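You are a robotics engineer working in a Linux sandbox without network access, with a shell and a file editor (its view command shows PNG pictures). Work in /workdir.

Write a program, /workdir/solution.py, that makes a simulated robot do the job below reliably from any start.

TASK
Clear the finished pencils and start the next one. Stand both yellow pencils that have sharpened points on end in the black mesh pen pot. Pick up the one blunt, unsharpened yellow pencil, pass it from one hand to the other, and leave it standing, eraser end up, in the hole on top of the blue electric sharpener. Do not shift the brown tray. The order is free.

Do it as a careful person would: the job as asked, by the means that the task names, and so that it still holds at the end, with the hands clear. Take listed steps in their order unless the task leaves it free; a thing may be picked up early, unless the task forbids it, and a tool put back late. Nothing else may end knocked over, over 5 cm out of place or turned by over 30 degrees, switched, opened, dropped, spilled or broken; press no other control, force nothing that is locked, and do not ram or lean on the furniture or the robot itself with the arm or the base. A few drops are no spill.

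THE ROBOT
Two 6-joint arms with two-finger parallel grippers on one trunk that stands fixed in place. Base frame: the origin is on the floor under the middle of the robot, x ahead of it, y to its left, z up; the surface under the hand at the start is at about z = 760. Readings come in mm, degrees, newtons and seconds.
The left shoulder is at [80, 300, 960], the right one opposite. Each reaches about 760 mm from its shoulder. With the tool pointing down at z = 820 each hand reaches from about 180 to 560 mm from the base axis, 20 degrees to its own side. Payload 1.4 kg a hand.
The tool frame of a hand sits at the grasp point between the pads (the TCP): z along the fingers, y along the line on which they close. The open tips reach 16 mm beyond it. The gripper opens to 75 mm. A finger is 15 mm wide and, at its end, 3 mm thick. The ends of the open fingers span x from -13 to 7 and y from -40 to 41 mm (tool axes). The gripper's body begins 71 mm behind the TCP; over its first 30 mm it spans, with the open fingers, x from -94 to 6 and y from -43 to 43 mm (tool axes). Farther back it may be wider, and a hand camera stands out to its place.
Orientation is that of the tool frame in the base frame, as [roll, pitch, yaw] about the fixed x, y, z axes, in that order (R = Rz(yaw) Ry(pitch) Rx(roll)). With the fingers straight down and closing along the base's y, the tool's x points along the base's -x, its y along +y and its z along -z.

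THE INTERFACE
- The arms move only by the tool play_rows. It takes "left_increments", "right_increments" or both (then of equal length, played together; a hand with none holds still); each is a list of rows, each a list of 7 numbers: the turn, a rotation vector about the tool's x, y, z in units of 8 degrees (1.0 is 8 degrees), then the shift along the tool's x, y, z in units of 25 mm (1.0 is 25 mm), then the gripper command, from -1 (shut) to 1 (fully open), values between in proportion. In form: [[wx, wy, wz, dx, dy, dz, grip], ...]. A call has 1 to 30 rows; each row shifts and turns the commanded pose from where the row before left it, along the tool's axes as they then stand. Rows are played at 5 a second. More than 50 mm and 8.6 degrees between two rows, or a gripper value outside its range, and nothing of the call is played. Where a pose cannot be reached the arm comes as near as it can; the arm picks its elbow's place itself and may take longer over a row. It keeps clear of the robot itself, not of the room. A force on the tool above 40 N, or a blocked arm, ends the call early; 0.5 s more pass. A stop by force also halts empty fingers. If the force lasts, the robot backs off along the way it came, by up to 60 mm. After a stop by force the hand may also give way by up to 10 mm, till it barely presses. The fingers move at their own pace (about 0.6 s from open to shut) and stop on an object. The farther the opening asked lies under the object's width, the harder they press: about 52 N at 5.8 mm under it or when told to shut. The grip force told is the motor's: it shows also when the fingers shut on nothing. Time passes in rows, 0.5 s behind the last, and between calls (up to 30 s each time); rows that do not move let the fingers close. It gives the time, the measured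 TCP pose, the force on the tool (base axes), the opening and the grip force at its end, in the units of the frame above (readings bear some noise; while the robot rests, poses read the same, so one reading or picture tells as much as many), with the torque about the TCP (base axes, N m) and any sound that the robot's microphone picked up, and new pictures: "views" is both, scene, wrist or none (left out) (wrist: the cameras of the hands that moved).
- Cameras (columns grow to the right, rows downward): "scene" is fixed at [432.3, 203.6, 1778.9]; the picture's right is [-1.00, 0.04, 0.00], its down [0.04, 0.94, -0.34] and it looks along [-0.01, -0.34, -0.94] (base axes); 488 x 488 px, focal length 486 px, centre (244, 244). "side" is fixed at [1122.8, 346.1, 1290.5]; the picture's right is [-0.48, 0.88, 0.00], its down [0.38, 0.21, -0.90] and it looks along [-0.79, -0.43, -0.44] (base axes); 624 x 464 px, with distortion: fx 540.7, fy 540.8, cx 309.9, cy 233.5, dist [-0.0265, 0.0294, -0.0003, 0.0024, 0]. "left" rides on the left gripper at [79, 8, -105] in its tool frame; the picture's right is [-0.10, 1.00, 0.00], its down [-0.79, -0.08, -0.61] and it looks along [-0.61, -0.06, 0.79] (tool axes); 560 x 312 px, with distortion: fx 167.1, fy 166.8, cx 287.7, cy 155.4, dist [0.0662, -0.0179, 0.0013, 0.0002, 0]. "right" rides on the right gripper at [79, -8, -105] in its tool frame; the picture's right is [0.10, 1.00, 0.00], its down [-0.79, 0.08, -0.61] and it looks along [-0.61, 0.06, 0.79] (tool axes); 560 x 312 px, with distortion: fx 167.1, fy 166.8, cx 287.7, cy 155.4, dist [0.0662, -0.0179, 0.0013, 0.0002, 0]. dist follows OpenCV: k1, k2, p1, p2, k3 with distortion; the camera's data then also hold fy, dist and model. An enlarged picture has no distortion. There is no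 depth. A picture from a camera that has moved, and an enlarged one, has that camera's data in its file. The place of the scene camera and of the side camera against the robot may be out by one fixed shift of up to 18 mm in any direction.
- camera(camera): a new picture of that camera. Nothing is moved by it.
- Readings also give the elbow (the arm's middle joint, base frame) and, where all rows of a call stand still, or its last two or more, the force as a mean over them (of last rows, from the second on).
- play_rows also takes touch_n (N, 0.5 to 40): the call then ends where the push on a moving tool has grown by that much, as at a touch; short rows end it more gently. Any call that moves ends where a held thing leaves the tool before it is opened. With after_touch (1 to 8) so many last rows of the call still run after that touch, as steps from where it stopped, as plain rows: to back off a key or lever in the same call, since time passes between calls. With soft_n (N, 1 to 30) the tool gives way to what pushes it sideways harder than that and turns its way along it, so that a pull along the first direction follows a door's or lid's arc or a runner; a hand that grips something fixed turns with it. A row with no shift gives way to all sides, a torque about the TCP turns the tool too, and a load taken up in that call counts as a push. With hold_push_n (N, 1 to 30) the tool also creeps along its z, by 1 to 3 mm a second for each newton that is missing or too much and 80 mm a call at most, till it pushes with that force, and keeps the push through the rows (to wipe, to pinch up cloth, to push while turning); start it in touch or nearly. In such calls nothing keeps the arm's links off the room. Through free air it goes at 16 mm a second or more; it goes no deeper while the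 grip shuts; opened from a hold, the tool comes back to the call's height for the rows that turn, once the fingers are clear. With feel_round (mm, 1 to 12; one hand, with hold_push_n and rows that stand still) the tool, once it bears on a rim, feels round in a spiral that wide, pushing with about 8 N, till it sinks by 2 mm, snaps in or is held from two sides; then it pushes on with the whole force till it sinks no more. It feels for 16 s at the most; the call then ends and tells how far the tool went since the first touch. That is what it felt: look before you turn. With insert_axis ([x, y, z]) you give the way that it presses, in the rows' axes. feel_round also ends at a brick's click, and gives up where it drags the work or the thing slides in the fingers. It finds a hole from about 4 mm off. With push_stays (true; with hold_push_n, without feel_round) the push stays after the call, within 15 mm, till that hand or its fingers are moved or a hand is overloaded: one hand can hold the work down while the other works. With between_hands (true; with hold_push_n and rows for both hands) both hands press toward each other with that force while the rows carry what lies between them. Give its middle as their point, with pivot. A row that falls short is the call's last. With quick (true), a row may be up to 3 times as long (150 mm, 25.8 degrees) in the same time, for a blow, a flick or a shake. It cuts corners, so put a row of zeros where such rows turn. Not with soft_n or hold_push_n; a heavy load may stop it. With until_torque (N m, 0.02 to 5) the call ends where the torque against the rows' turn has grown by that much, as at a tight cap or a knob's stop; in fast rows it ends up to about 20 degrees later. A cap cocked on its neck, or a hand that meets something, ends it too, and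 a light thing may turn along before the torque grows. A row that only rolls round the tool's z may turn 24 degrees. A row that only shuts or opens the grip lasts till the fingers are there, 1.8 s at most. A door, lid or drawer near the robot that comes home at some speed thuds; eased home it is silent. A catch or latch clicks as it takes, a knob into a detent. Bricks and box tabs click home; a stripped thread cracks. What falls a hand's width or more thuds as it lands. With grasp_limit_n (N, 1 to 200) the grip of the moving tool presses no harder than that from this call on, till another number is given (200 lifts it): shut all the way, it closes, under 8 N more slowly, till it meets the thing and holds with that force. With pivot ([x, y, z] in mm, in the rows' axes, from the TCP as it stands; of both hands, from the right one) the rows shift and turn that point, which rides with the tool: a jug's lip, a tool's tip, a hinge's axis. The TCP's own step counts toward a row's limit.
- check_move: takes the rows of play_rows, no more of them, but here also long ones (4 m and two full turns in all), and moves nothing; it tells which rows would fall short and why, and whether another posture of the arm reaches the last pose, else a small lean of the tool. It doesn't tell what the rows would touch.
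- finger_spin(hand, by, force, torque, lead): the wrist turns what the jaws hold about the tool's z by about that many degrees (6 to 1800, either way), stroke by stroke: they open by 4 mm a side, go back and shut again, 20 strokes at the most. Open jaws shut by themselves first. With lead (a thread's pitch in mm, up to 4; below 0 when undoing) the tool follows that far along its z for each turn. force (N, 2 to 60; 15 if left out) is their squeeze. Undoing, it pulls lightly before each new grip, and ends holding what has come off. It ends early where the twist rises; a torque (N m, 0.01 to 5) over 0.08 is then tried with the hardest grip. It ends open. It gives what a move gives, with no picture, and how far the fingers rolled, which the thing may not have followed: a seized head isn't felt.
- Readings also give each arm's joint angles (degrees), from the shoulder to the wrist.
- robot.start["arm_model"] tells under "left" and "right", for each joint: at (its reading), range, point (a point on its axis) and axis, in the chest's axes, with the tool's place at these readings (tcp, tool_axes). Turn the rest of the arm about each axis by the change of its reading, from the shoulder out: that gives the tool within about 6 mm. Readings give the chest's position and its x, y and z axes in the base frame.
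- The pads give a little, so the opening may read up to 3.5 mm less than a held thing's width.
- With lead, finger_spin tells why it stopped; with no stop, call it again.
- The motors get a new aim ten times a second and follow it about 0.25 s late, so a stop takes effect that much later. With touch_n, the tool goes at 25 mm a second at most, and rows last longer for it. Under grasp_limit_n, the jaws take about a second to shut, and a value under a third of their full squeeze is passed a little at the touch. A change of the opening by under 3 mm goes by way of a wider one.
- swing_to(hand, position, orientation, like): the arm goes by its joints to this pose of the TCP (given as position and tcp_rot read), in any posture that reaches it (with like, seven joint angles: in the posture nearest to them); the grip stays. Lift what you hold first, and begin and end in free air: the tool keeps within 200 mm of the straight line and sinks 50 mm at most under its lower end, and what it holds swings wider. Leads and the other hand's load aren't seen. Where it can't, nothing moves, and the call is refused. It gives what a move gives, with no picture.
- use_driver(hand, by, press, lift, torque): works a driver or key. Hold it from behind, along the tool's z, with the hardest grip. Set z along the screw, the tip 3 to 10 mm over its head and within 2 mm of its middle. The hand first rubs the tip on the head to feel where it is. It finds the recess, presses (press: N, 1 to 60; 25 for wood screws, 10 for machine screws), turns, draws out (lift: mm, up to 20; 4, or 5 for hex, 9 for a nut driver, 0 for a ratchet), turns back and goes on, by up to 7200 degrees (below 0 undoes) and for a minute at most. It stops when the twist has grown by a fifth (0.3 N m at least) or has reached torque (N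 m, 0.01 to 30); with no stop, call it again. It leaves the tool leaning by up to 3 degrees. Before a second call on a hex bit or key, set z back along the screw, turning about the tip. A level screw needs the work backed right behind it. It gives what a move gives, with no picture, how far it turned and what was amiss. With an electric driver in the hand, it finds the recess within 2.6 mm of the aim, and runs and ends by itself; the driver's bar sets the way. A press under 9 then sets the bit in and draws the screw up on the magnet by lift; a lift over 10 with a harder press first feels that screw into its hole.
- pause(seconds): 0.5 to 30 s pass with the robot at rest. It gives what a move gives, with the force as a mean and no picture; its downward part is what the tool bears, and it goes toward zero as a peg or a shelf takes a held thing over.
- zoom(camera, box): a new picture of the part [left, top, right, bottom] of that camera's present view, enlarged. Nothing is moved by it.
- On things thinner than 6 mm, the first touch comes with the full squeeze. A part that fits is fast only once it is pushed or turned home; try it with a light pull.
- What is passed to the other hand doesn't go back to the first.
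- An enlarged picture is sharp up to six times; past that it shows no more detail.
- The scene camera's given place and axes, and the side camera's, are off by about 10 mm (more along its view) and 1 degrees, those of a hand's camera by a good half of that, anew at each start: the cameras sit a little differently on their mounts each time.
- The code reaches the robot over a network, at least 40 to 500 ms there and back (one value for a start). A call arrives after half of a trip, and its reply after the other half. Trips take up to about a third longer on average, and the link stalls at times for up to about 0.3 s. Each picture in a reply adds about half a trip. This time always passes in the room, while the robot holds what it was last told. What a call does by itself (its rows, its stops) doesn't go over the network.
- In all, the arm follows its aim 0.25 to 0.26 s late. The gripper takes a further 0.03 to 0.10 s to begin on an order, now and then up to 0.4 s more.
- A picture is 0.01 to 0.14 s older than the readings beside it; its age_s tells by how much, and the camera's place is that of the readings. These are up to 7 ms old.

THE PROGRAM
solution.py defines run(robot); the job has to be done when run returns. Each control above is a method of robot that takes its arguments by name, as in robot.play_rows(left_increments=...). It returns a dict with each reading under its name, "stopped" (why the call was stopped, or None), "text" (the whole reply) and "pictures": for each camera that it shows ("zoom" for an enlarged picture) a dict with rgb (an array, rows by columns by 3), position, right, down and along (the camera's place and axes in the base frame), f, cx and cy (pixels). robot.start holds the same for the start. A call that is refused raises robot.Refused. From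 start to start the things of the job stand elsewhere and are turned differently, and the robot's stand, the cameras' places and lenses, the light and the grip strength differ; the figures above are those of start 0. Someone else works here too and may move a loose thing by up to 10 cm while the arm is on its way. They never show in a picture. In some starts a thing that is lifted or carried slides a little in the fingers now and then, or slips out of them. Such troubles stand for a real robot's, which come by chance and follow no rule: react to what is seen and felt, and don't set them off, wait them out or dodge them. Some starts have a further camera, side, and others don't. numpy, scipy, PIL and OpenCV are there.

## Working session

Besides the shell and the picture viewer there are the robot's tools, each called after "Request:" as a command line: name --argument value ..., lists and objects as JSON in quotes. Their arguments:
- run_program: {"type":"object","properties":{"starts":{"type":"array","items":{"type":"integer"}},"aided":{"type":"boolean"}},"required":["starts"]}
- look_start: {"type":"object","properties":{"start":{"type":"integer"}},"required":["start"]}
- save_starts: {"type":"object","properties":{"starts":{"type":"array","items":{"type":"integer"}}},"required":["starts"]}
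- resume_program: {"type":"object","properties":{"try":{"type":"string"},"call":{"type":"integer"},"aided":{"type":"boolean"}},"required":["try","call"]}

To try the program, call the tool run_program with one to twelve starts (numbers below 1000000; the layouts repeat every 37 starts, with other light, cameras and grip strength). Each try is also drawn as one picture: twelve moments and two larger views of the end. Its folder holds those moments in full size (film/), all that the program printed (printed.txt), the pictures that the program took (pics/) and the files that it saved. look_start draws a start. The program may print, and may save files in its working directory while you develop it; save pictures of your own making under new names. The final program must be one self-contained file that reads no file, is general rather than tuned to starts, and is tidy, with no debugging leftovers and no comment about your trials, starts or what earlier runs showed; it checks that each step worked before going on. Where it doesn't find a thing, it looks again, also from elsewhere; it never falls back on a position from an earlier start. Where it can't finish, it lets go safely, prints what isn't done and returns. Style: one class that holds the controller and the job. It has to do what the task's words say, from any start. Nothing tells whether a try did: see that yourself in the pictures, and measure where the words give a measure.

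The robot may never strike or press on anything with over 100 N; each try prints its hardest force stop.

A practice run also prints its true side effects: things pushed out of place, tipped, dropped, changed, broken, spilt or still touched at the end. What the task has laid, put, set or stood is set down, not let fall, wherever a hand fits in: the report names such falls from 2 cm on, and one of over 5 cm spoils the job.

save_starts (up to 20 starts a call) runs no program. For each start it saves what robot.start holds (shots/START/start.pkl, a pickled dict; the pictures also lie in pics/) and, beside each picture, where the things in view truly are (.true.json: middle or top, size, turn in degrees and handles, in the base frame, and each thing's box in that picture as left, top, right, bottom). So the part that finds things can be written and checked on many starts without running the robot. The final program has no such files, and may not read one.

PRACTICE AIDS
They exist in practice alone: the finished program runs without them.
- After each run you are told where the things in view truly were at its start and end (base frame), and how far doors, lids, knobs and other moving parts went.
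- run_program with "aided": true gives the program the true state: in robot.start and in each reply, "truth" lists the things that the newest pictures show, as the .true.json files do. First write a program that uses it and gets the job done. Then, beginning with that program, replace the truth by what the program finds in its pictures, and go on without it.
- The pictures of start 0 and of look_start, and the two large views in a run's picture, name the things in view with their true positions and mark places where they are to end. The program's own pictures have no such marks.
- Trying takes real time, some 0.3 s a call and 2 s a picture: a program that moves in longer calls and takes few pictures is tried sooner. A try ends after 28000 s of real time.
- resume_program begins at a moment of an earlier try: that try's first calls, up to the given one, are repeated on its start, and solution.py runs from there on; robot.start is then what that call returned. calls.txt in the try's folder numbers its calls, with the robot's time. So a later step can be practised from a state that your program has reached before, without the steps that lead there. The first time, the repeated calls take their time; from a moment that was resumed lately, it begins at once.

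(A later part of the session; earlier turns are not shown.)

Request:
run_program --starts '[192,193,163,194,196,162,164,165,166,167,168,169]'

```text
start 192: the program ran to its end; ended at 638 s after 320 calls; force stops 0; side effects: none; picture: runs/022_start192/film.png
truly, at the start (base frame, mm): sharpened pencil middle [491.0, -50.0, 764.0], turned 138.0 degrees; pen pot top [799.0, -80.0, 764.0], turned 2.0 degrees; sharpened pencil middle [634.0, -152.0, 820.0], turned -173.0 degrees; unsharpened pencil middle [644.0, -245.0, 821.0], turned 2.0 degrees; electric sharpener hole top [523.0, 191.0, 872.0], turned -96.0 degrees; steel ruler middle [503.0, -271.0, 780.0], turned -90.0 degrees; shavings bin middle [510.0, 203.0, 859.0], turned -96.0 degrees; sharpener rotor middle [523.0, 191.0, 874.0], turned to -0.0 degrees (shut 0.0, open 360.0); electric pencil sharpener middle [523.0, 191.0, 840.0], turned -96.0 degrees; small barrel plug middle [514.0, 137.0, 781.0], turned -6.0 degrees; sharpener lead middle [598.0, 272.0, 771.0]; hole punch lever middle [625.0, -338.0, 846.0], turned to -0.0 degrees (shut 0.0, open 16.0); eraser middle [460.0, 490.0, 766.0], turned -65.0 degrees; pencil tray middle [635.0, -262.0, 802.0], turned -90.0 degrees; hole punch middle [635.0, -338.0, 807.0], turned -90.0 degrees; extension cord middle [584.0, 181.0, 710.0]
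truly, at the end (base frame, mm): sharpened pencil middle [780.0, -70.0, 843.0], turned 154.0 degrees; pen pot top [799.0, -80.0, 764.0], turned 2.0 degrees; sharpened pencil middle [799.0, -102.0, 844.0], turned -71.0 degrees; unsharpened pencil middle [522.0, 191.0, 967.0], turned -132.0 degrees; electric sharpener hole top [523.0, 191.0, 872.0], turned -96.0 degrees; thick black cable middle [484.0, -681.0, 753.0]; notepad middle [560.0, 650.0, 764.0], turned -86.0 degrees; hole punch lever middle [625.0, -338.0, 846.0], turned to -0.0 degrees (shut 0.0, open 16.0); steel ruler middle [503.0, -271.0, 780.0], turned -90.0 degrees; sharpener rotor middle [523.0, 191.0, 874.0], turned to -0.0 degrees (shut 0.0, open 360.0); shavings bin middle [510.0, 203.0, 859.0], turned -96.0 degrees
truly, parts that move: sharpener rotor turns from 0 (shut) to 360 (open) degrees: -0 at the start, -0 to -0 on the way, -0 at the end; hole punch lever turns from 0 (shut) to 16 (open) degrees: -0 at the start, -0 to -0 on the way, -0 at the end; clamp lever turns from -3 (shut) to 75 (open) degrees: -0.5 at the start, -0.5 to -0.5 on the way, -0.5 at the end
Done.
[c320 p109 t638 r1127]

start 193: the program ran to its end; ended at 661 s after 367 calls; force stops 0; side effects: none; picture: runs/022_start193/film.png
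truly, at the start (base frame, mm): sharpened pencil middle [597.0, -79.0, 764.0], turned -28.0 degrees; pen pot top [745.0, -42.0, 764.0], turned -95.0 degrees; sharpened pencil middle [634.0, -152.0, 820.0], turned -173.0 degrees; unsharpened pencil middle [644.0, -245.0, 821.0], turned 2.0 degrees; electric sharpener hole top [523.0, 191.0, 872.0], turned -96.0 degrees; steel ruler middle [503.0, -271.0, 780.0], turned -90.0 degrees; shavings bin middle [510.0, 203.0, 859.0], turned -96.0 degrees; electric pencil sharpener middle [523.0, 191.0, 840.0], turned -96.0 degrees; small barrel plug middle [514.0, 137.0, 781.0], turned -6.0 degrees; eraser middle [460.0, 490.0, 766.0], turned -65.0 degrees; sharpener lead middle [598.0, 272.0, 771.0]; hole punch lever middle [625.0, -338.0, 846.0], turned to -0.0 degrees (shut 0.0, open 16.0); pencil tray middle [635.0, -262.0, 802.0], turned -90.0 degrees; hole punch middle [635.0, -338.0, 807.0], turned -90.0 degrees; extension cord middle [584.0, 181.0, 710.0]; square work board middle [711.0, -301.0, 782.0], turned -89.0 degrees
truly, at the end (base frame, mm): sharpened pencil middle [754.0, -60.0, 842.0], turned 135.0 degrees; pen pot top [745.0, -42.0, 764.0], turned -95.0 degrees; sharpened pencil middle [768.0, -50.0, 847.0], turned -25.0 degrees; unsharpened pencil middle [523.0, 191.0, 967.0], turned -167.0 degrees; electric sharpener hole top [523.0, 191.0, 872.0], turned -96.0 degrees; eraser middle [460.0, 490.0, 766.0], turned -65.0 degrees; thick black cable middle [484.0, -681.0, 753.0]; hole punch lever middle [625.0, -338.0, 846.0], turned to -0.0 degrees (shut 0.0, open 16.0); notepad middle [560.0, 650.0, 764.0], turned -86.0 degrees; steel ruler middle [503.0, -271.0, 780.0], turned -90.0 degrees; sharpener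 rotor middle [523.0, 191.0, 874.0], turned to 0.0 degrees (shut 0.0, open 360.0); shavings bin middle [510.0, 203.0, 859.0], turned -96.0 degrees
truly, parts that move: hole punch lever turns from 0 (shut) to 16 (open) degrees: -0 at the start, -0 to -0 on the way, -0 at the end; sharpener rotor turns from 0 (shut) to 360 (open) degrees: -0 at the start, -0 to -0 on the way, 0 at the end; clamp lever turns from -3 (shut) to 75 (open) degrees: -0.5 at the start, -0.5 to -0.5 on the way, -0.5 at the end
Done.
[c367 p122 t661 r1195]

start 163: the program ran to its end; ended at 593 s after 325 calls; force stops 0; side effects: none; picture: runs/022_start163/film.png
truly, at the start (base frame, mm): sharpened pencil middle [434.0, -96.0, 764.0], turned -142.0 degrees; pen pot top [675.0, -22.0, 764.0], turned 68.0 degrees; sharpened pencil middle [584.0, -202.0, 820.0], turned -173.0 degrees; unsharpened pencil middle [594.0, -295.0, 821.0], turned 2.0 degrees; electric sharpener hole top [473.0, 141.0, 872.0], turned -96.0 degrees; steel ruler middle [453.0, -321.0, 780.0], turned -90.0 degrees; shavings bin middle [460.0, 153.0, 859.0], turned -96.0 degrees; sharpener rotor middle [473.0, 141.0, 874.0], turned to -0.0 degrees (shut 0.0, open 360.0); eraser middle [410.0, 440.0, 766.0], turned -65.0 degrees; electric pencil sharpener middle [473.0, 141.0, 840.0], turned -96.0 degrees; hole punch lever middle [575.0, -388.0, 846.0], turned to -0.0 degrees (shut 0.0, open 16.0); sharpener lead middle [548.0, 222.0, 771.0]; pencil tray middle [585.0, -312.0, 802.0], turned -90.0 degrees; hole punch middle [585.0, -388.0, 807.0], turned -90.0 degrees; small barrel plug middle [464.0, 87.0, 781.0], turned -6.0 degrees; extension cord middle [534.0, 131.0, 710.0]
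truly, at the end (base frame, mm): sharpened pencil middle [694.0, -19.0, 841.0], turned -173.0 degrees; pen pot top [675.0, -22.0, 764.0], turned 68.0 degrees; sharpened pencil middle [693.0, -9.0, 843.0], turned -177.0 degrees; unsharpened pencil middle [473.0, 141.0, 967.0], turned -62.0 degrees; electric sharpener hole top [473.0, 141.0, 872.0], turned -96.0 degrees; eraser middle [410.0, 440.0, 766.0], turned -65.0 degrees; hole punch lever middle [575.0, -388.0, 846.0], turned to -0.0 degrees (shut 0.0, open 16.0); notepad middle [510.0, 600.0, 764.0], turned -86.0 degrees; steel ruler middle [453.0, -321.0, 780.0], turned -90.0 degrees; thick black cable middle [434.0, -731.0, 753.0]; hole punch middle [585.0, -388.0, 807.0], turned -90.0 degrees; pencil tray middle [585.0, -312.0, 802.0], turned -90.0 degrees
truly, parts that move: sharpener rotor turns from 0 (shut) to 360 (open) degrees: -0 at the start, -0 to -0 on the way, -0 at the end; hole punch lever turns from 0 (shut) to 16 (open) degrees: -0 at the start, -0 to -0 on the way, -0 at the end; clamp lever turns from -3 (shut) to 75 (open) degrees: -0.5 at the start, -0.5 to -0.5 on the way, -0.5 at the end
Done.
[c325 p109 t593 r1077]

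start 194: the program ran to its end; ended at 699 s after 369 calls; force stops 0; side effects: none; picture: runs/022_start194/film.png
truly, at the start (base frame, mm): sharpened pencil middle [540.0, 82.0, 764.0], turned 17.0 degrees; pen pot top [709.0, 81.0, 764.0], turned -101.0 degrees; sharpened pencil middle [634.0, -102.0, 820.0], turned -173.0 degrees; unsharpened pencil middle [644.0, -195.0, 821.0], turned 2.0 degrees; electric sharpener hole top [523.0, 241.0, 872.0], turned -96.0 degrees; shavings bin middle [510.0, 253.0, 859.0], turned -96.0 degrees; sharpener rotor middle [523.0, 241.0, 874.0], turned to -0.0 degrees (shut 0.0, open 360.0); electric pencil sharpener middle [523.0, 241.0, 840.0], turned -96.0 degrees; steel ruler middle [503.0, -221.0, 780.0], turned -90.0 degrees; small barrel plug middle [514.0, 187.0, 781.0], turned -6.0 degrees; hole punch lever middle [625.0, -288.0, 846.0], turned to -0.0 degrees (shut 0.0, open 16.0); sharpener lead middle [598.0, 322.0, 771.0]; hole punch middle [635.0, -288.0, 807.0], turned -90.0 degrees; extension cord middle [584.0, 231.0, 710.0]; pencil tray middle [635.0, -212.0, 802.0], turned -90.0 degrees; eraser middle [460.0, 540.0, 766.0], turned -65.0 degrees
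truly, at the end (base frame, mm): sharpened pencil middle [723.0, 95.0, 841.0], turned -130.0 degrees; pen pot top [709.0, 81.0, 764.0], turned -101.0 degrees; sharpened pencil middle [716.0, 101.0, 842.0], turned -132.0 degrees; unsharpened pencil middle [523.0, 242.0, 967.0], turned -135.0 degrees; electric sharpener hole top [523.0, 241.0, 872.0], turned -96.0 degrees; eraser middle [460.0, 540.0, 766.0], turned -65.0 degrees; thick black cable middle [484.0, -631.0, 753.0]; sharpener rotor middle [523.0, 241.0, 874.0], turned to -0.0 degrees (shut 0.0, open 360.0); shavings bin middle [510.0, 253.0, 859.0], turned -96.0 degrees
truly, parts that move: sharpener rotor turns from 0 (shut) to 360 (open) degrees: -0 at the start, -0 to -0 on the way, -0 at the end; hole punch lever turns from 0 (shut) to 16 (open) degrees: -0 at the start, -0 to -0 on the way, -0 at the end; clamp lever turns from -3 (shut) to 75 (open) degrees: -0.5 at the start, -0.5 to -0.5 on the way, -0.5 at the end
Done.
[c369 p124 t699 r1246]

start 196: the program ran to its end; ended at 739 s after 386 calls; force stops 0; side effects: none; picture: runs/022_start196/film.png
truly, at the start (base frame, mm): sharpened pencil middle [473.0, -156.0, 764.0], turned 179.0 degrees; pen pot top [749.0, -34.0, 764.0], turned 47.0 degrees; sharpened pencil middle [634.0, -202.0, 820.0], turned -173.0 degrees; unsharpened pencil middle [644.0, -295.0, 821.0], turned 2.0 degrees; electric sharpener hole top [523.0, 141.0, 872.0], turned -96.0 degrees; steel ruler middle [503.0, -321.0, 780.0], turned -90.0 degrees; shavings bin middle [510.0, 153.0, 859.0], turned -96.0 degrees; eraser middle [460.0, 440.0, 766.0], turned -65.0 degrees; sharpener rotor middle [523.0, 141.0, 874.0], turned to -0.0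 degrees (shut 0.0, open 360.0); electric pencil sharpener middle [523.0, 141.0, 840.0], turned -96.0 degrees; sharpener lead middle [598.0, 222.0, 771.0]; hole punch lever middle [625.0, -388.0, 846.0], turned to -0.0 degrees (shut 0.0, open 16.0); pencil tray middle [635.0, -312.0, 802.0], turned -90.0 degrees; small barrel plug middle [514.0, 87.0, 781.0], turned -6.0 degrees; hole punch middle [635.0, -388.0, 807.0], turned -90.0 degrees; extension cord middle [584.0, 131.0, 710.0]
truly, at the end (base frame, mm): sharpened pencil middle [763.0, -49.0, 842.0], turned 155.0 degrees; pen pot top [749.0, -34.0, 764.0], turned 47.0 degrees; sharpened pencil middle [772.0, -31.0, 845.0], turned -178.0 degrees; unsharpened pencil middle [523.0, 141.0, 967.0], turned -145.0 degrees; electric sharpener hole top [523.0, 141.0, 872.0], turned -96.0 degrees; eraser middle [460.0, 440.0, 766.0], turned -65.0 degrees; hole punch lever middle [625.0, -387.0, 846.0], turned to -0.0 degrees (shut 0.0, open 16.0); notepad middle [560.0, 600.0, 764.0], turned -86.0 degrees; steel ruler middle [503.0, -321.0, 780.0], turned -90.0 degrees; thick black cable middle [484.0, -731.0, 753.0]; hole punch middle [635.0, -387.0, 807.0], turned -90.0 degrees
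truly, parts that move: sharpener rotor turns from 0 (shut) to 360 (open) degrees: -0 at the start, -0 to -0 on the way, -0 at the end; hole punch lever turns from 0 (shut) to 16 (open) degrees: -0 at the start, -0 to -0 on the way, -0 at the end; clamp lever turns from -3 (shut) to 75 (open) degrees: -0.5 at the start, -0.5 to -0.5 on the way, -0.5 at the end
Done.
[c386 p129 t739 r1311]

start 162: the program ran to its end; ended at 538 s after 277 calls; force stops 0; side effects: none; picture: runs/022_start162/film.png
truly, at the start (base frame, mm): sharpened pencil middle [408.0, -25.0, 764.0], turned -25.0 degrees; pen pot top [620.0, -53.0, 764.0], turned 116.0 degrees; sharpened pencil middle [534.0, -202.0, 820.0], turned -173.0 degrees; unsharpened pencil middle [544.0, -295.0, 821.0], turned 2.0 degrees; electric sharpener hole top [423.0, 141.0, 872.0], turned -96.0 degrees; steel ruler middle [403.0, -321.0, 780.0], turned -90.0 degrees; shavings bin middle [410.0, 153.0, 859.0], turned -96.0 degrees; hole punch lever middle [525.0, -388.0, 846.0], turned to -0.0 degrees (shut 0.0, open 16.0); sharpener rotor middle [423.0, 141.0, 874.0], turned to -0.0 degrees (shut 0.0, open 360.0); pencil tray middle [535.0, -312.0, 802.0], turned -90.0 degrees; sharpener lead middle [498.0, 222.0, 771.0]; electric pencil sharpener middle [423.0, 141.0, 840.0], turned -96.0 degrees; hole punch middle [535.0, -388.0, 807.0], turned -90.0 degrees; eraser middle [360.0, 440.0, 766.0], turned -65.0 degrees; small barrel plug middle [414.0, 87.0, 781.0], turned -6.0 degrees; square work board middle [611.0, -351.0, 782.0], turned -89.0 degrees
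truly, at the end (base frame, mm): sharpened pencil middle [641.0, -50.0, 844.0], turned 6.0 degrees; pen pot top [620.0, -53.0, 764.0], turned 116.0 degrees; sharpened pencil middle [599.0, -43.0, 844.0], turned 131.0 degrees; unsharpened pencil middle [423.0, 140.0, 967.0], turned -63.0 degrees; electric sharpener hole top [423.0, 141.0, 872.0], turned -96.0 degrees; eraser middle [360.0, 440.0, 766.0], turned -65.0 degrees; hole punch lever middle [525.0, -388.0, 846.0], turned to -0.0 degrees (shut 0.0, open 16.0); notepad middle [460.0, 600.0, 764.0], turned -86.0 degrees; steel ruler middle [403.0, -321.0, 780.0], turned -90.0 degrees; hole punch middle [535.0, -388.0, 807.0], turned -90.0 degrees; thick black cable middle [384.0, -731.0, 753.0]; pencil tray middle [535.0, -312.0, 802.0], turned -90.0 degrees; marker pen middle [600.0, 400.0, 769.0], turned -10.0 degrees; thick cable connector middle [584.0, -724.0, 788.0], turned 27.0 degrees
truly, parts that move: hole punch lever turns from 0 (shut) to 16 (open) degrees: -0 at the start, -0 to -0 on the way, -0 at the end; sharpener rotor turns from 0 (shut) to 360 (open) degrees: -0 at the start, -0 to -0 on the way, -0 at the end; outlet switch turns from -9 (shut) to 9 (open) degrees: 9 at the start, 9 to 9 on the way, 9 at the end; clamp lever turns from -3 (shut) to 75 (open) degrees: -0.5 at the start, -0.5 to -0.5 on the way, -0.5 at the end
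Done.
[c277 p98 t538 r992]

start 164: the program ran to its end; ended at 962 s after 388 calls; force stops 0; side effects: none; picture: runs/022_start164/film.png
truly, at the start (base frame, mm): sharpened pencil middle [461.0, 6.0, 764.0], turned 136.0 degrees; pen pot top [615.0, 64.0, 764.0], turned 65.0 degrees; sharpened pencil middle [584.0, -102.0, 820.0], turned -173.0 degrees; unsharpened pencil middle [594.0, -195.0, 821.0], turned 2.0 degrees; electric sharpener hole top [473.0, 241.0, 872.0], turned -96.0 degrees; steel ruler middle [453.0, -221.0, 780.0], turned -90.0 degrees; shavings bin middle [460.0, 253.0, 859.0], turned -96.0 degrees; sharpener rotor middle [473.0, 241.0, 874.0], turned to -0.0 degrees (shut 0.0, open 360.0); hole punch lever middle [575.0, -288.0, 846.0], turned to -0.0 degrees (shut 0.0, open 16.0); electric pencil sharpener middle [473.0, 241.0, 840.0], turned -96.0 degrees; hole punch middle [585.0, -288.0, 807.0], turned -90.0 degrees; small barrel plug middle [464.0, 187.0, 781.0], turned -6.0 degrees; pencil tray middle [585.0, -212.0, 802.0], turned -90.0 degrees; sharpener lead middle [548.0, 322.0, 771.0]; eraser middle [410.0, 540.0, 766.0], turned -65.0 degrees; square work board middle [661.0, -251.0, 782.0], turned -89.0 degrees
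truly, at the end (base frame, mm): sharpened pencil middle [635.0, 70.0, 843.0], turned 11.0 degrees; pen pot top [615.0, 64.0, 764.0], turned 65.0 degrees; sharpened pencil middle [527.0, 93.0, 764.0], turned -140.0 degrees; unsharpened pencil middle [593.0, -194.0, 821.0], turned 2.0 degrees; electric sharpener hole top [473.0, 241.0, 872.0], turned -96.0 degrees; eraser middle [410.0, 540.0, 766.0], turned -65.0 degrees; thick black cable middle [434.0, -631.0, 753.0]; shavings bin middle [460.0, 253.0, 859.0], turned -96.0 degrees; notepad middle [510.0, 700.0, 764.0], turned -86.0 degrees; hole punch lever middle [574.0, -287.0, 846.0], turned to -0.0 degrees (shut 0.0, open 16.0); electric pencil sharpener middle [473.0, 241.0, 840.0], turned -96.0 degrees; sharpener lead middle [548.0, 322.0, 771.0]; thick cable connector middle [634.0, -624.0, 788.0], turned 27.0 degrees; thin black lead middle [423.0, -753.0, 727.0]
truly, parts that move: sharpener rotor turns from 0 (shut) to 360 (open) degrees: -0 at the start, -0 to -0 on the way, -0 at the end; hole punch lever turns from 0 (shut) to 16 (open) degrees: -0 at the start, -0 to -0 on the way, -0 at the end
Trouble: the held pencil is not to be seen.
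Trouble: the held pencil is not to be seen.
Trouble: the held pencil is not to be seen.
Trouble: the held pencil is not to be seen.
Trouble: the held pencil is not to be seen.
Trouble: the held pencil is not to be seen.
Trouble: the held pencil is not to be seen.
Trouble: the held pencil is not to be seen.
Trouble: the held pencil is not to be seen.
Trouble: the held pencil is not to be seen.
Trouble: the held pencil is not to be seen.
Trouble: the held pencil is not to be seen.
Trouble: the held pencil is not to be seen.
Trouble: the held pencil is not to be seen.
Trouble: the held pencil is not to be seen.
Not done: a sharpened pencil is not in the pot; the blunt pencil is not in the sharpener.
[c388 p191 t962 r1824]

start 165: the program ran to its end; ended at 738 s after 340 calls; force stops 0; side effects: none; picture: runs/022_start165/film.png
truly, at the start (base frame, mm): sharpened pencil middle [442.0, -86.0, 764.0], turned -177.0 degrees; pen pot top [645.0, -34.0, 764.0], turned 59.0 degrees; sharpened pencil middle [584.0, -152.0, 820.0], turned -173.0 degrees; unsharpened pencil middle [594.0, -245.0, 821.0], turned 2.0 degrees; electric sharpener hole top [473.0, 191.0, 872.0], turned -96.0 degrees; steel ruler middle [453.0, -271.0, 780.0], turned -90.0 degrees; shavings bin middle [460.0, 203.0, 859.0], turned -96.0 degrees; electric pencil sharpener middle [473.0, 191.0, 840.0], turned -96.0 degrees; hole punch lever middle [575.0, -338.0, 846.0], turned to -0.0 degrees (shut 0.0, open 16.0); sharpener lead middle [548.0, 272.0, 771.0]; small barrel plug middle [464.0, 137.0, 781.0], turned -6.0 degrees; pencil tray middle [585.0, -262.0, 802.0], turned -90.0 degrees; hole punch middle [585.0, -338.0, 807.0], turned -90.0 degrees; eraser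 middle [410.0, 490.0, 766.0], turned -65.0 degrees; extension cord middle [534.0, 181.0, 710.0]; square work board middle [661.0, -301.0, 782.0], turned -89.0 degrees
truly, at the end (base frame, mm): sharpened pencil middle [665.0, -35.0, 841.0], turned 178.0 degrees; pen pot top [645.0, -34.0, 764.0], turned 59.0 degrees; sharpened pencil middle [664.0, -27.0, 846.0], turned -11.0 degrees; unsharpened pencil middle [473.0, 192.0, 967.0], turned -89.0 degrees; electric sharpener hole top [473.0, 191.0, 872.0], turned -96.0 degrees; eraser middle [410.0, 490.0, 766.0], turned -65.0 degrees; thick black cable middle [434.0, -681.0, 753.0]; notepad middle [510.0, 650.0, 764.0], turned -86.0 degrees; hole punch lever middle [575.0, -338.0, 846.0], turned to -0.0 degrees (shut 0.0, open 16.0); shavings bin middle [460.0, 203.0, 859.0], turned -96.0 degrees; steel ruler middle [453.0, -271.0, 780.0], turned -90.0 degrees
truly, parts that move: hole punch lever turns from 0 (shut) to 16 (open) degrees: -0 at the start, -0 to -0 on the way, -0 at the end; sharpener rotor turns from 0 (shut) to 360 (open) degrees: -0 at the start, -0 to -0 on the way, -0 at the end
Done.
[c340 p113 t738 r1291]

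start 166: the program ran to its end; ended at 510 s after 270 calls; force stops 0; side effects: none; picture: runs/022_start166/film.png
truly, at the start (base frame, mm): sharpened pencil middle [420.0, 50.0, 764.0], turned 153.0 degrees; pen pot top [608.0, 11.0, 764.0], turned 4.0 degrees; sharpened pencil middle [584.0, -102.0, 820.0], turned -173.0 degrees; unsharpened pencil middle [594.0, -195.0, 821.0], turned 2.0 degrees; electric sharpener hole top [473.0, 241.0, 872.0], turned -96.0 degrees; steel ruler middle [453.0, -221.0, 780.0], turned -90.0 degrees; shavings bin middle [460.0, 253.0, 859.0], turned -96.0 degrees; sharpener rotor middle [473.0, 241.0, 874.0], turned to -0.0 degrees (shut 0.0, open 360.0); hole punch lever middle [575.0, -288.0, 846.0], turned to -0.0 degrees (shut 0.0, open 16.0); electric pencil sharpener middle [473.0, 241.0, 840.0], turned -96.0 degrees; hole punch middle [585.0, -288.0, 807.0], turned -90.0 degrees; small barrel plug middle [464.0, 187.0, 781.0], turned -6.0 degrees; pencil tray middle [585.0, -212.0, 802.0], turned -90.0 degrees; sharpener lead middle [548.0, 322.0, 771.0]; eraser middle [410.0, 540.0, 766.0], turned -65.0 degrees; square work board middle [661.0, -251.0, 782.0], turned -89.0 degrees
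truly, at the end (base frame, mm): sharpened pencil middle [628.0, 13.0, 841.0], turned -177.0 degrees; pen pot top [608.0, 11.0, 764.0], turned 4.0 degrees; sharpened pencil middle [586.0, 9.0, 843.0], turned 168.0 degrees; unsharpened pencil middle [473.0, 240.0, 967.0], turned -136.0 degrees; electric sharpener hole top [473.0, 241.0, 872.0], turned -96.0 degrees; eraser middle [410.0, 540.0, 766.0], turned -65.0 degrees; thick black cable middle [434.0, -631.0, 753.0]; shavings bin middle [460.0, 253.0, 859.0], turned -96.0 degrees; notepad middle [510.0, 700.0, 764.0], turned -86.0 degrees; electric pencil sharpener middle [473.0, 241.0, 840.0], turned -96.0 degrees; hole punch lever middle [575.0, -287.0, 846.0], turned to -0.0 degrees (shut 0.0, open 16.0); sharpener lead middle [548.0, 322.0, 771.0]; thin black lead middle [423.0, -753.0, 727.0]; thick cable connector middle [634.0, -624.0, 788.0], turned 27.0 degrees
truly, parts that move: sharpener rotor turns from 0 (shut) to 360 (open) degrees: -0 at the start, -0 to -0 on the way, -0 at the end; hole punch lever turns from 0 (shut) to 16 (open) degrees: -0 at the start, -0 to -0 on the way, -0 at the end
Done.
[c270 p98 t510 r956]

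start 167: the program ran to its end; ended at 677 s after 386 calls; force stops 0; side effects: none; picture: runs/022_start167/film.png
truly, at the start (base frame, mm): sharpened pencil middle [549.0, -21.0, 764.0], turned 84.0 degrees; pen pot top [696.0, -4.0, 764.0], turned -63.0 degrees; sharpened pencil middle [584.0, -152.0, 820.0], turned -173.0 degrees; unsharpened pencil middle [594.0, -245.0, 821.0], turned 2.0 degrees; electric sharpener hole top [473.0, 191.0, 872.0], turned -96.0 degrees; shavings bin middle [460.0, 203.0, 859.0], turned -96.0 degrees; steel ruler middle [453.0, -271.0, 780.0], turned -90.0 degrees; sharpener rotor middle [473.0, 191.0, 874.0], turned to -0.0 degrees (shut 0.0, open 360.0); electric pencil sharpener middle [473.0, 191.0, 840.0], turned -96.0 degrees; hole punch lever middle [575.0, -338.0, 846.0], turned to -0.0 degrees (shut 0.0, open 16.0); sharpener lead middle [548.0, 272.0, 771.0]; small barrel plug middle [464.0, 137.0, 781.0], turned -6.0 degrees; pencil tray middle [585.0, -262.0, 802.0], turned -90.0 degrees; hole punch middle [585.0, -338.0, 807.0], turned -90.0 degrees; eraser middle [410.0, 490.0, 766.0], turned -65.0 degrees; extension cord middle [534.0, 181.0, 710.0]
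truly, at the end (base frame, mm): sharpened pencil middle [715.0, -6.0, 841.0], turned 177.0 degrees; pen pot top [696.0, -4.0, 764.0], turned -63.0 degrees; sharpened pencil middle [717.0, 3.0, 844.0], turned -2.0 degrees; unsharpened pencil middle [473.0, 191.0, 967.0], turned -68.0 degrees; electric sharpener hole top [473.0, 191.0, 872.0], turned -96.0 degrees; hole punch lever middle [575.0, -338.0, 846.0], turned to -0.0 degrees (shut 0.0, open 16.0); thick black cable middle [434.0, -681.0, 753.0]; notepad middle [510.0, 650.0, 764.0], turned -86.0 degrees; steel ruler middle [453.0, -271.0, 780.0], turned -90.0 degrees; hole punch middle [585.0, -338.0, 807.0], turned -90.0 degrees; sharpener rotor middle [473.0, 191.0, 874.0], turned to -0.0 degrees (shut 0.0, open 360.0)
truly, parts that move: sharpener rotor turns from 0 (shut) to 360 (open) degrees: -0 at the start, -0 to -0 on the way, -0 at the end; hole punch lever turns from 0 (shut) to 16 (open) degrees: -0 at the start, -0 to -0 on the way, -0 at the end; clamp lever turns from -3 (shut) to 75 (open) degrees: -0.5 at the start, -0.5 to -0.5 on the way, -0.5 at the end
Done.
[c386 p125 t677 r1224]

start 168: the program ran to its end; ended at 632 s after 336 calls; force stops 0; side effects: none; picture: runs/022_start168/film.png
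truly, at the start (base frame, mm): sharpened pencil middle [520.0, -111.0, 764.0], turned -6.0 degrees; pen pot top [663.0, -28.0, 764.0], turned 48.0 degrees; sharpened pencil middle [634.0, -202.0, 820.0], turned -173.0 degrees; unsharpened pencil middle [644.0, -295.0, 821.0], turned 2.0 degrees; electric sharpener hole top [523.0, 141.0, 872.0], turned -96.0 degrees; steel ruler middle [503.0, -321.0, 780.0], turned -90.0 degrees; shavings bin middle [510.0, 153.0, 859.0], turned -96.0 degrees; eraser middle [460.0, 440.0, 766.0], turned -65.0 degrees; sharpener rotor middle [523.0, 141.0, 874.0], turned to -0.0 degrees (shut 0.0, open 360.0); electric pencil sharpener middle [523.0, 141.0, 840.0], turned -96.0 degrees; sharpener lead middle [598.0, 222.0, 771.0]; hole punch lever middle [625.0, -388.0, 846.0], turned to -0.0 degrees (shut 0.0, open 16.0); pencil tray middle [635.0, -312.0, 802.0], turned -90.0 degrees; small barrel plug middle [514.0, 87.0, 781.0], turned -6.0 degrees; hole punch middle [635.0, -388.0, 807.0], turned -90.0 degrees; extension cord middle [584.0, 131.0, 710.0]
truly, at the end (base frame, mm): sharpened pencil middle [684.0, -32.0, 843.0], turned 4.0 degrees; pen pot top [663.0, -28.0, 764.0], turned 48.0 degrees; sharpened pencil middle [678.0, -13.0, 843.0], turned -160.0 degrees; unsharpened pencil middle [523.0, 141.0, 967.0], turned -139.0 degrees; electric sharpener hole top [523.0, 141.0, 872.0], turned -96.0 degrees; eraser middle [460.0, 440.0, 766.0], turned -65.0 degrees; notepad middle [560.0, 600.0, 764.0], turned -86.0 degrees; hole punch lever middle [625.0, -388.0, 846.0], turned to -0.0 degrees (shut 0.0, open 16.0); steel ruler middle [503.0, -321.0, 780.0], turned -90.0 degrees; thick black cable middle [484.0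, -731.0, 753.0]
truly, parts that move: sharpener rotor turns from 0 (shut) to 360 (open) degrees: -0 at the start, -0 to -0 on the way, -0 at the end; hole punch lever turns from 0 (shut) to 16 (open) degrees: -0 at the start, -0 to -0 on the way, -0 at the end; clamp lever turns from -3 (shut) to 75 (open) degrees: -0.5 at the start, -0.5 to -0.5 on the way, -0.5 at the end
Done.
[c336 p112 t632 r1172]

start 169: the program ran to its end; ended at 496 s after 281 calls; force stops 0; side effects: none; picture: runs/022_start169/film.png
truly, at the start (base frame, mm): sharpened pencil middle [356.0, -27.0, 764.0], turned 89.0 degrees; pen pot top [474.0, 32.0, 764.0], turned -52.0 degrees; sharpened pencil middle [534.0, -152.0, 820.0], turned -173.0 degrees; unsharpened pencil middle [544.0, -245.0, 821.0], turned 2.0 degrees; electric sharpener hole top [423.0, 191.0, 872.0], turned -96.0 degrees; shavings bin middle [410.0, 203.0, 859.0], turned -96.0 degrees; steel ruler middle [403.0, -271.0, 780.0], turned -90.0 degrees; sharpener rotor middle [423.0, 191.0, 874.0], turned to -0.0 degrees (shut 0.0, open 360.0); electric pencil sharpener middle [423.0, 191.0, 840.0], turned -96.0 degrees; hole punch lever middle [525.0, -338.0, 846.0], turned to -0.0 degrees (shut 0.0, open 16.0); sharpener lead middle [498.0, 272.0, 771.0]; pencil tray middle [535.0, -262.0, 802.0], turned -90.0 degrees; hole punch middle [535.0, -338.0, 807.0], turned -90.0 degrees; small barrel plug middle [414.0, 137.0, 781.0], turned -6.0 degrees; eraser middle [360.0, 490.0, 766.0], turned -65.0 degrees; extension cord middle [484.0, 181.0, 710.0]
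truly, at the end (base frame, mm): sharpened pencil middle [494.0, 35.0, 841.0], turned -179.0 degrees; pen pot top [474.0, 32.0, 764.0], turned -52.0 degrees; sharpened pencil middle [456.0, 43.0, 844.0], turned 132.0 degrees; unsharpened pencil middle [423.0, 191.0, 967.0], turned 169.0 degrees; electric sharpener hole top [423.0, 191.0, 872.0], turned -96.0 degrees; eraser middle [360.0, 490.0, 766.0], turned -65.0 degrees; hole punch lever middle [525.0, -338.0, 846.0], turned to -0.0 degrees (shut 0.0, open 16.0); thick black cable middle [384.0, -681.0, 753.0]; notepad middle [460.0, 650.0, 764.0], turned -86.0 degrees; hole punch middle [535.0, -338.0, 807.0], turned -90.0 degrees; steel ruler middle [403.0, -271.0, 780.0], turned -90.0 degrees; shavings bin middle [410.0, 203.0, 859.0], turned -96.0 degrees; thick cable connector middle [584.0, -674.0, 788.0], turned 27.0 degrees; marker pen middle [600.0, 450.0, 769.0], turned -10.0 degrees; electric pencil sharpener middle [423.0, 191.0, 840.0], turned -96.0 degrees; sharpener lead middle [498.0, 272.0, 771.0]
truly, parts that move: sharpener rotor turns from 0 (shut) to 360 (open) degrees: -0 at the start, -0 to -0 on the way, -0 at the end; hole punch lever turns from 0 (shut) to 16 (open) degrees: -0 at the start, -0 to -0 on the way, -0 at the end; clamp lever turns from -3 (shut) to 75 (open) degrees: -0.5 at the start, -0.5 to -0.5 on the way, -0.5 at the end
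Done.
[c281 p98 t496 r918]
```

```bash
cd /workdir; cut -c1-220 runs/022_start164/log.txt | head -70; cat tools/g.py; cat tools/v.py
```

```text
[c0 p0 t0 r0] calibrate
[c76 p36 t155 r305] look_round
   potted 40
   pot [614.9  62.4 855.5  41.5] shp [472.6 239.6 920.8  83.9] potted 0 lying B[497, -199, 823, 687, -193, 818] S[492, -114, 819, 680, -91, 819] S[394, 70, 764, 530, -62, 764]
[c83 p43 t155 r350] pick_up
   pick right at135.0 ang0.0 y[0. 0.] dep4.3 roll 0.0 merit 9.7 [530. -62. 764.] 
   glide r False 16 miss [-0.1 -0.8  3.4] 0.2deg F[1.2 2.6 4.2] lead 13.9
   shut r 7.2 49.5
[c108 p45 t221 r442] put_in_pot
   grip [46, 47] at135.0 ang0.0 y[0. 0.] dep4.3 -> at136.5 ang0.2 y[0.6 0.8] dep4.9
   confirm 49 [0.  0.4 0.7]
   line r [621.7  56.9 900.5] miss [-0.5  0.5  0.2] 0.7deg F[ 1.2 -0.7  2.8]
   confirm 51 [-0.2 -0.2  0.3]
[c121 p51 t250 r506] look_round
   potted 59 [81, 15, 57, -36, -4, -91]
   pot [615.1  62.7 855.5  41.4] shp [472.5 240.4 920.8  83.9] potted 1 lying B[497, -199, 823, 687, -193, 818] S[492, -114, 819, 680, -91, 819]
[c131 p59 t264 r549] pick_up
   pick left at135.0 ang140.0 y[-0.  0.] dep3.6 roll -14.0 merit -1.2 [680. -91. 819.] 
   glide l True 15 miss [-1.3  1.2 -1. ] 0.3deg F[-3.8  4.8  1.8] lead 6.8
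   shut l 6.1 50.0
[c152 p61 t309 r607] put_in_pot
   grip [62, 63] at135.0 ang140.0 y[-0.  0.] dep3.6 -> None
   grip [62, 63] at135.0 ang140.0 y[-0.  0.] dep3.6 -> None
   grip [62, 63] at135.0 ang140.0 y[-0.  0.] dep3.6 -> None
   grip [62, 63] at135.0 ang140.0 y[-0.  0.] dep3.6 -> None
Trouble: the held pencil is not to be seen.
[c158 p63 t327 r645] look_round
   potted 70 [81, 15, 57, -36, -4, -91]
   pot [615.1  62.7 855.5  41.4] shp [472.6 240.4 920.8  83.6] potted 1 lying B[497, -199, 823, 687, -193, 818]
[c169 p70 t345 r699] put_in_pot
   grip [71, 72] at135.0 ang140.0 y[-0.  0.] dep3.6 -> None
   grip [71, 72] at135.0 ang140.0 y[-0.  0.] dep3.6 -> None
   grip [71, 72] at135.0 ang140.0 y[-0.  0.] dep3.6 -> None
   grip [71, 72] at135.0 ang140.0 y[-0.  0.] dep3.6 -> None
Trouble: the held pencil is not to be seen.
[c174 p72 t369 r729] look_round
   potted 79 [81, 15, 57, -36, -4, -91]
   pot [615.1  62.7 855.5  41.4] shp [472.5 240.4 920.8  83.8] potted 1 lying B[497, -199, 823, 687, -193, 818]
[c184 p79 t385 r777] put_in_pot
   grip [80, 81] at135.0 ang140.0 y[-0.  0.] dep3.6 -> None
   grip [80, 81] at135.0 ang140.0 y[-0.  0.] dep3.6 -> None
   grip [80, 81] at135.0 ang140.0 y[-0.  0.] dep3.6 -> None
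   grip [80, 81] at135.0 ang140.0 y[-0.  0.] dep3.6 -> None
Trouble: the held pencil is not to be seen.
[c189 p81 t409 r812] look_round
   potted 88 [81, 15, 57, -36, -4, -91]
   pot [615.1  62.7 855.5  41.3] shp [472.4 240.3 920.8  83.9] potted 1 lying B[497, -199, 823, 687, -193, 818]
[c199 p88 t426 r860] put_in_pot
   grip [89, 90] at135.0 ang140.0 y[-0.  0.] dep3.6 -> None
   grip [89, 90] at135.0 ang140.0 y[-0.  0.] dep3.6 -> None
   grip [89, 90] at135.0 ang140.0 y[-0.  0.] dep3.6 -> None
   grip [89, 90] at135.0 ang140.0 y[-0.  0.] dep3.6 -> None
Trouble: the held pencil is not to be seen.
[c204 p90 t449 r888] look_round
   potted 97 [81, 15, 57, -36, -4, -91]
   pot [615.1  62.7 855.5  41.3] shp [472.5 240.4 920.8  83.9] potted 1 lying B[497, -199, 823, 687, -193, 818]
[c214 p97 t466 r931] put_in_pot
   grip [98, 99] at135.0 ang140.0 y[-0.  0.] dep3.6 -> None
   grip [98, 99] at135.0 ang140.0 y[-0.  0.] dep3.6 -> None
   grip [98, 99] at135.0 ang140.0 y[-0.  0.] dep3.6 -> None
   grip [98, 99] at135.0 ang140.0 y[-0.  0.] dep3.6 -> None
Trouble: the held pencil is not to be seen.
[c219 p99 t490 r962] look_round
   potted 106 [81, 15, 57, -36, -4, -91]
   pot [615.1  62.7 855.5  41.3] shp [472.4 240.3 920.8  83.7] potted 1 lying B[497, -199, 823, 687, -193, 818]
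[c229 p106 t507 r1009] put_in_pot
   grip [107, 108] at135.0 ang140.0 y[-0.  0.] dep3.6 -> None
   grip [107, 108] at135.0 ang140.0 y[-0.  0.] dep3.6 -> None
   grip [107, 108] at135.0 ang140.0 y[-0.  0.] dep3.6 -> None
   grip [107, 108] at135.0 ang140.0 y[-0.  0.] dep3.6 -> None
exec(open('/workdir/tools/lib.py').read())
# g.py run viewid... : replay held_pencil and draw
def pdesc(g): return f"at{(g[:3,3]-PAD)@g[:3,0]:.1f} ang{np.degrees(np.arctan2(g[2,0],g[0,0])):.1f} y{apply(g,SHAFT)[:,1]} dep{(g[:3,3]-PAD)@g[:3,2]:.1f}"
def grips(run):
    return sorted([(pickle.load(open(f,'rb'))+(None,))[:5] for f in glob.glob(rundir(run)+'/v/g*.pkl')],key=lambda g:g[0])
def others(run,i):
    d=rundir(run); s=[s for s in (S(d,n) for n in sorted(int(x[len(d)+2:-4]) for x in glob.glob(d+'/s*.pkl'))) if s.pics<i][-1]
    return [p.ends for p in s.lying]+s.potted
def desc(tool,e): return pdesc(inverse(tool)@frame(direction(e),tool[:3,1],e[1]))
if __name__=='__main__':
    ims=[];lab=[]
    for a in sys.argv[1:]:
        run,i=a.split(':')
        for ids,tool,ends,blunt,oth in grips(run):
            if ids[-1]!=int(i): continue
            vs=[hiding(V(run,k),others(run,ids[0]) if oth is None else oth) for k in ids]; e=held_pencil(vs,tool,ends,blunt)
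            print(a,desc(tool,ends),'->',None if e is None else desc(tool,e))
            if e is None: e=ends
            for v,k in zip(vs,ids):
                im=outlined(v); p=paint_of(e,blunt); poly(im,pixels(v,p+5*unit(np.cross(direction(p),p[0]-eye(v)))))
                t=trace_paint(v,p,4.)
                if t:
                    print('   ',k,v.camera,((t[0]-p)@direction(p)).round(1),t[1])
                    for q,s in zip(*t): cv2.circle(im,tuple(pixels(v,q).astype(int)),4,(255,0,0) if s else (0,0,255),1)
                ims.append(cv2.resize(im,None,fx=.8,fy=.8,interpolation=cv2.INTER_AREA)); lab.append(f'{run[-3:]}:{k}')
    mont(ims,4,'/workdir/view/a.png',lab)
exec(open('/workdir/tools/lib.py').read())
# v.py run cols scale ids
ids=[]
for i in sys.argv[4:]:
    a,_,b=i.partition('-'); ids+=list(range(int(a),int(b or a)+1))
k=float(sys.argv[3]); mont([cv2.resize(outlined(V(sys.argv[1],i)),None,fx=k,fy=k,interpolation=cv2.INTER_AREA) for i in ids],int(sys.argv[2]),'/workdir/view/a.png',ids)
```

```bash
cd /workdir && python3 tools/g.py 022_start164:63; sed -n 1,140p src/05_planning.py
```

```text
022_start164:63 at135.0 ang140.0 y[-0.  0.] dep-3.6 -> None
    63 right [-2.5 -0.5] [True, True]
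# ---------------------------------------------------------------- clearance

RAISES = np.array([(0, shoulder, elbow, 0, 0, 0)
                   for shoulder, elbow in ((10, 0), (25, 0), (0, 15), (20, 20), (45, 0), (10, 45))])
LOOKOUTS = np.random.default_rng(0).uniform((-50, -35, 22, -45, -72, -103), (85, 70, 125, 88, 72, 103), (40000, 6))
LOOKOUT_HEIGHT, ROUTE_MARGIN = 140.0, 28.0


def make_room(obstacles, clouds):
    """What a hand has to keep clear of: obstacles on the desk, and clouds of points (pencils, the other arm)."""
    maps, tops = zip(*obstacles)
    return SimpleNamespace(maps=np.dstack(maps).astype(np.float32), tops=np.array(tops),
                           cloud=cKDTree(np.vstack([np.zeros((1, 3)), *clouds])))


def arm_cloud(arm, q, opening):
    links = points_along(link_segments(arm, q), 10).reshape(-1, 1, 3) + LINK_RADIUS * np.vstack([np.eye(3), -np.eye(3)])
    return np.vstack([apply(forward(arm, q), hand_points(opening)), links.reshape(-1, 3)])


def clearances(room, points):
    """How far points are from each obstacle, from the trunk, and from the clouds."""
    cloud = np.minimum(room.cloud.query(points, distance_upper_bound=80)[0], 80) - 6
    return np.concatenate([np.maximum(room.maps[grid_cells(points)], points[..., 2:] - room.tops),
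                           points[..., :1] - TRUNK_FRONT, cloud[..., None]], -1)


def clearance(room, points):
    return clearances(room, points).min(-1)


def arm_clearances(arm, room, T, opening):
    """The clearances of hand and links at each pose, and last that from the desk, which only the fingers may touch."""
    points = apply(T, hand_points(opening))
    links = points_along(link_segments(arm, joints_for(arm, T))[..., 1:, :, :], 4)
    links = np.maximum(links, [TRUNK_FRONT + 100, -np.inf, 0])
    gaps = np.minimum(clearances(room, points).min(-2), clearances(room, links).min((-2, -3)) - LINK_RADIUS)
    return np.concatenate([gaps, points[..., 2 * len(FINGER):, 2:].min(-2) - DESK - 4], -1)


def arm_clearance(arm, room, T, opening=OPENING):
    return arm_clearances(arm, room, T, opening).min(-1)


def find_route(arm, room, start, goal, load, margin):
    """Joint angles from start to goal, by way of raised postures if need be, that keep arm and load (tool frame) clear.

    A stretch may come as near to an obstacle as start or goal are, if it begins or ends there.
    """
    def gaps(q):
        T = forward(arm, q)
        points = apply(T, np.vstack([FINGER, load]))
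        carried = np.dstack([clearances(room, points), points[..., 2] - DESK]).min(1)
        return np.minimum(arm_clearances(arm, room, T, OPENING), carried)

    def blocked(a, b):
        return (gaps(joint_path(arm, nodes[a], nodes[b])) < np.minimum(needed[a], needed[b])).any()

    park = mirrored(arm.hand, PARK)
    stops = [park] + [stop for q in (start, goal)
                      for stop in (*(q - RAISES), np.r_[q[0], park[1:]], np.r_[q[0], park[1:3], q[3:]])]
    nodes = np.vstack([start, goal, np.clip(stops, JOINT_LOW + 8, JOINT_HIGH - 8)])
    needed = np.minimum(gaps(nodes) - 3, margin)
    needed[2:] = margin
    cost, checked = np.abs(nodes[:, None] - nodes).max(-1) + 15, set()
    while (before := dijkstra(cost, indices=1, return_predecessors=True)[1])[0] >= 0:
        route = [0]
        while route[-1] != 1:
            route.append(before[route[-1]])
        for a, b in zip(route, route[1:]):
            if (a, b) not in checked and blocked(a, b):
                cost[a, b] = cost[b, a] = 0
                break
            checked.add((a, b))
        else:
            return np.vstack([joint_path(arm, nodes[a], nodes[b]) for a, b in zip(route, route[1:])])
    return None


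def plan_views(arm, room, lens, targets, earlier):
    """Postures, with their merits, from which a hand's camera shows a row of targets from a new side.

    `lens` is any view of that camera.
    """
    q = mirrored(arm.hand, LOOKOUTS)
    T = forward(arm, q)
    cameras = T @ inverse(lens.tool) @ lens.T
    middle, along = targets.mean(0), unit(targets[-1] - targets[0])
    sights = middle - cameras[:, :3, 3]
    planes = np.cross(along, unit(sights))
    from_above, off_range = np.clip(-2 * unit(sights)[:, 2], 0.05, 1), np.abs(norm(sights) - 200) / 500
    merit = np.minimum(norm(planes), 0.8) * from_above / (1 + off_range)
    for view in earlier:
        merit *= 0.05 + np.minimum(norm(np.cross(unit(planes), unit(np.cross(along, middle - eye(view))))), 0.85)
    shown = visible(lens, apply(lens.T @ inverse(cameras), targets))
    best = np.argsort(-merit * shown.mean(1) ** 3)[:400]
    high = apply(T[best], hand_points(OPENING))[..., 2].min(1) > DESK + LOOKOUT_HEIGHT
    best = best[high & (arm_clearance(arm, room, T[best]) > ROUTE_MARGIN + 5)]
    lines = targets + np.linspace(0.15, 0.9, 12)[:, None, None, None] * (cameras[best, None, :3, 3] - targets)
    merit = merit[best] * (shown[best] & (clearance(room, lines).min(0) > 4)).mean(1) ** 3
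    return list(zip(merit, q[best]))


# ---------------------------------------------------------------- planning
# A pencil's frame has its origin at the leading end (the blunt one, or that which goes into the pot) and its x toward
# that end. A grip is this frame in the tool's, with z away from the hand.

SHAFT = np.outer([-PENCIL_LENGTH, 0], X)
REVERSED = pose(turn(Z, 180), SHAFT[0])
HANDS_APART, GRIP_DEPTH = 60.0, 9.0
GRIP_AT, GRIP_TILT, GRIP_FLIP = combinations(np.arange(35, 156, 10), np.arange(-40, 41, 8), (0, 180))


def fingers_reach(down):
    """How far the finger tips go beyond the TCP in a direction of the tool's frame."""
    return (down @ FINGER[FINGER[:, 2] == FINGER_TIP].T).max(-1)


def make_grip(at, tilt, flip, depth):
    """Held `at` from the leading end and `depth` from the tips; that end lies on the camera's side unless flipped."""
    R = turn(Y, -np.asarray(tilt)) @ turn(Z, flip)
    centre = PAD + R[..., 2] * (fingers_reach(R[..., 2]) - depth - R[..., 2] @ PAD)[..., None]
    return pose(R, centre + np.asarray(at)[..., None] * R[..., 0])


def lying_frame(ends):
    return frame(direction(ends), np.cross(direction(ends), Z), ends[..., 1, :])


def lies_flat(ends):
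    """Whether a pencil lies on the desk or on a low thing, so that the fingers can't pass below it."""
    return ends[:, 2].max() < DESK + CLUTTER_HEIGHT + 12 and np.ptp(ends[:, 2]) < 12


def hover(arm, T, height=60.0):
    """The pose over a grasp, within the fingers' plane, and drawn toward the shoulder."""
    along = unit(np.cross(T[..., :3, 1], Z))
    inward = (unit(arm.base[:3, 3] - T[..., :3, 3]) * along).sum(-1, keepdims=True)
    return shifted(T, height * (np.cross(along, T[..., :3, 1]) + 0.3 * inward * along))
```

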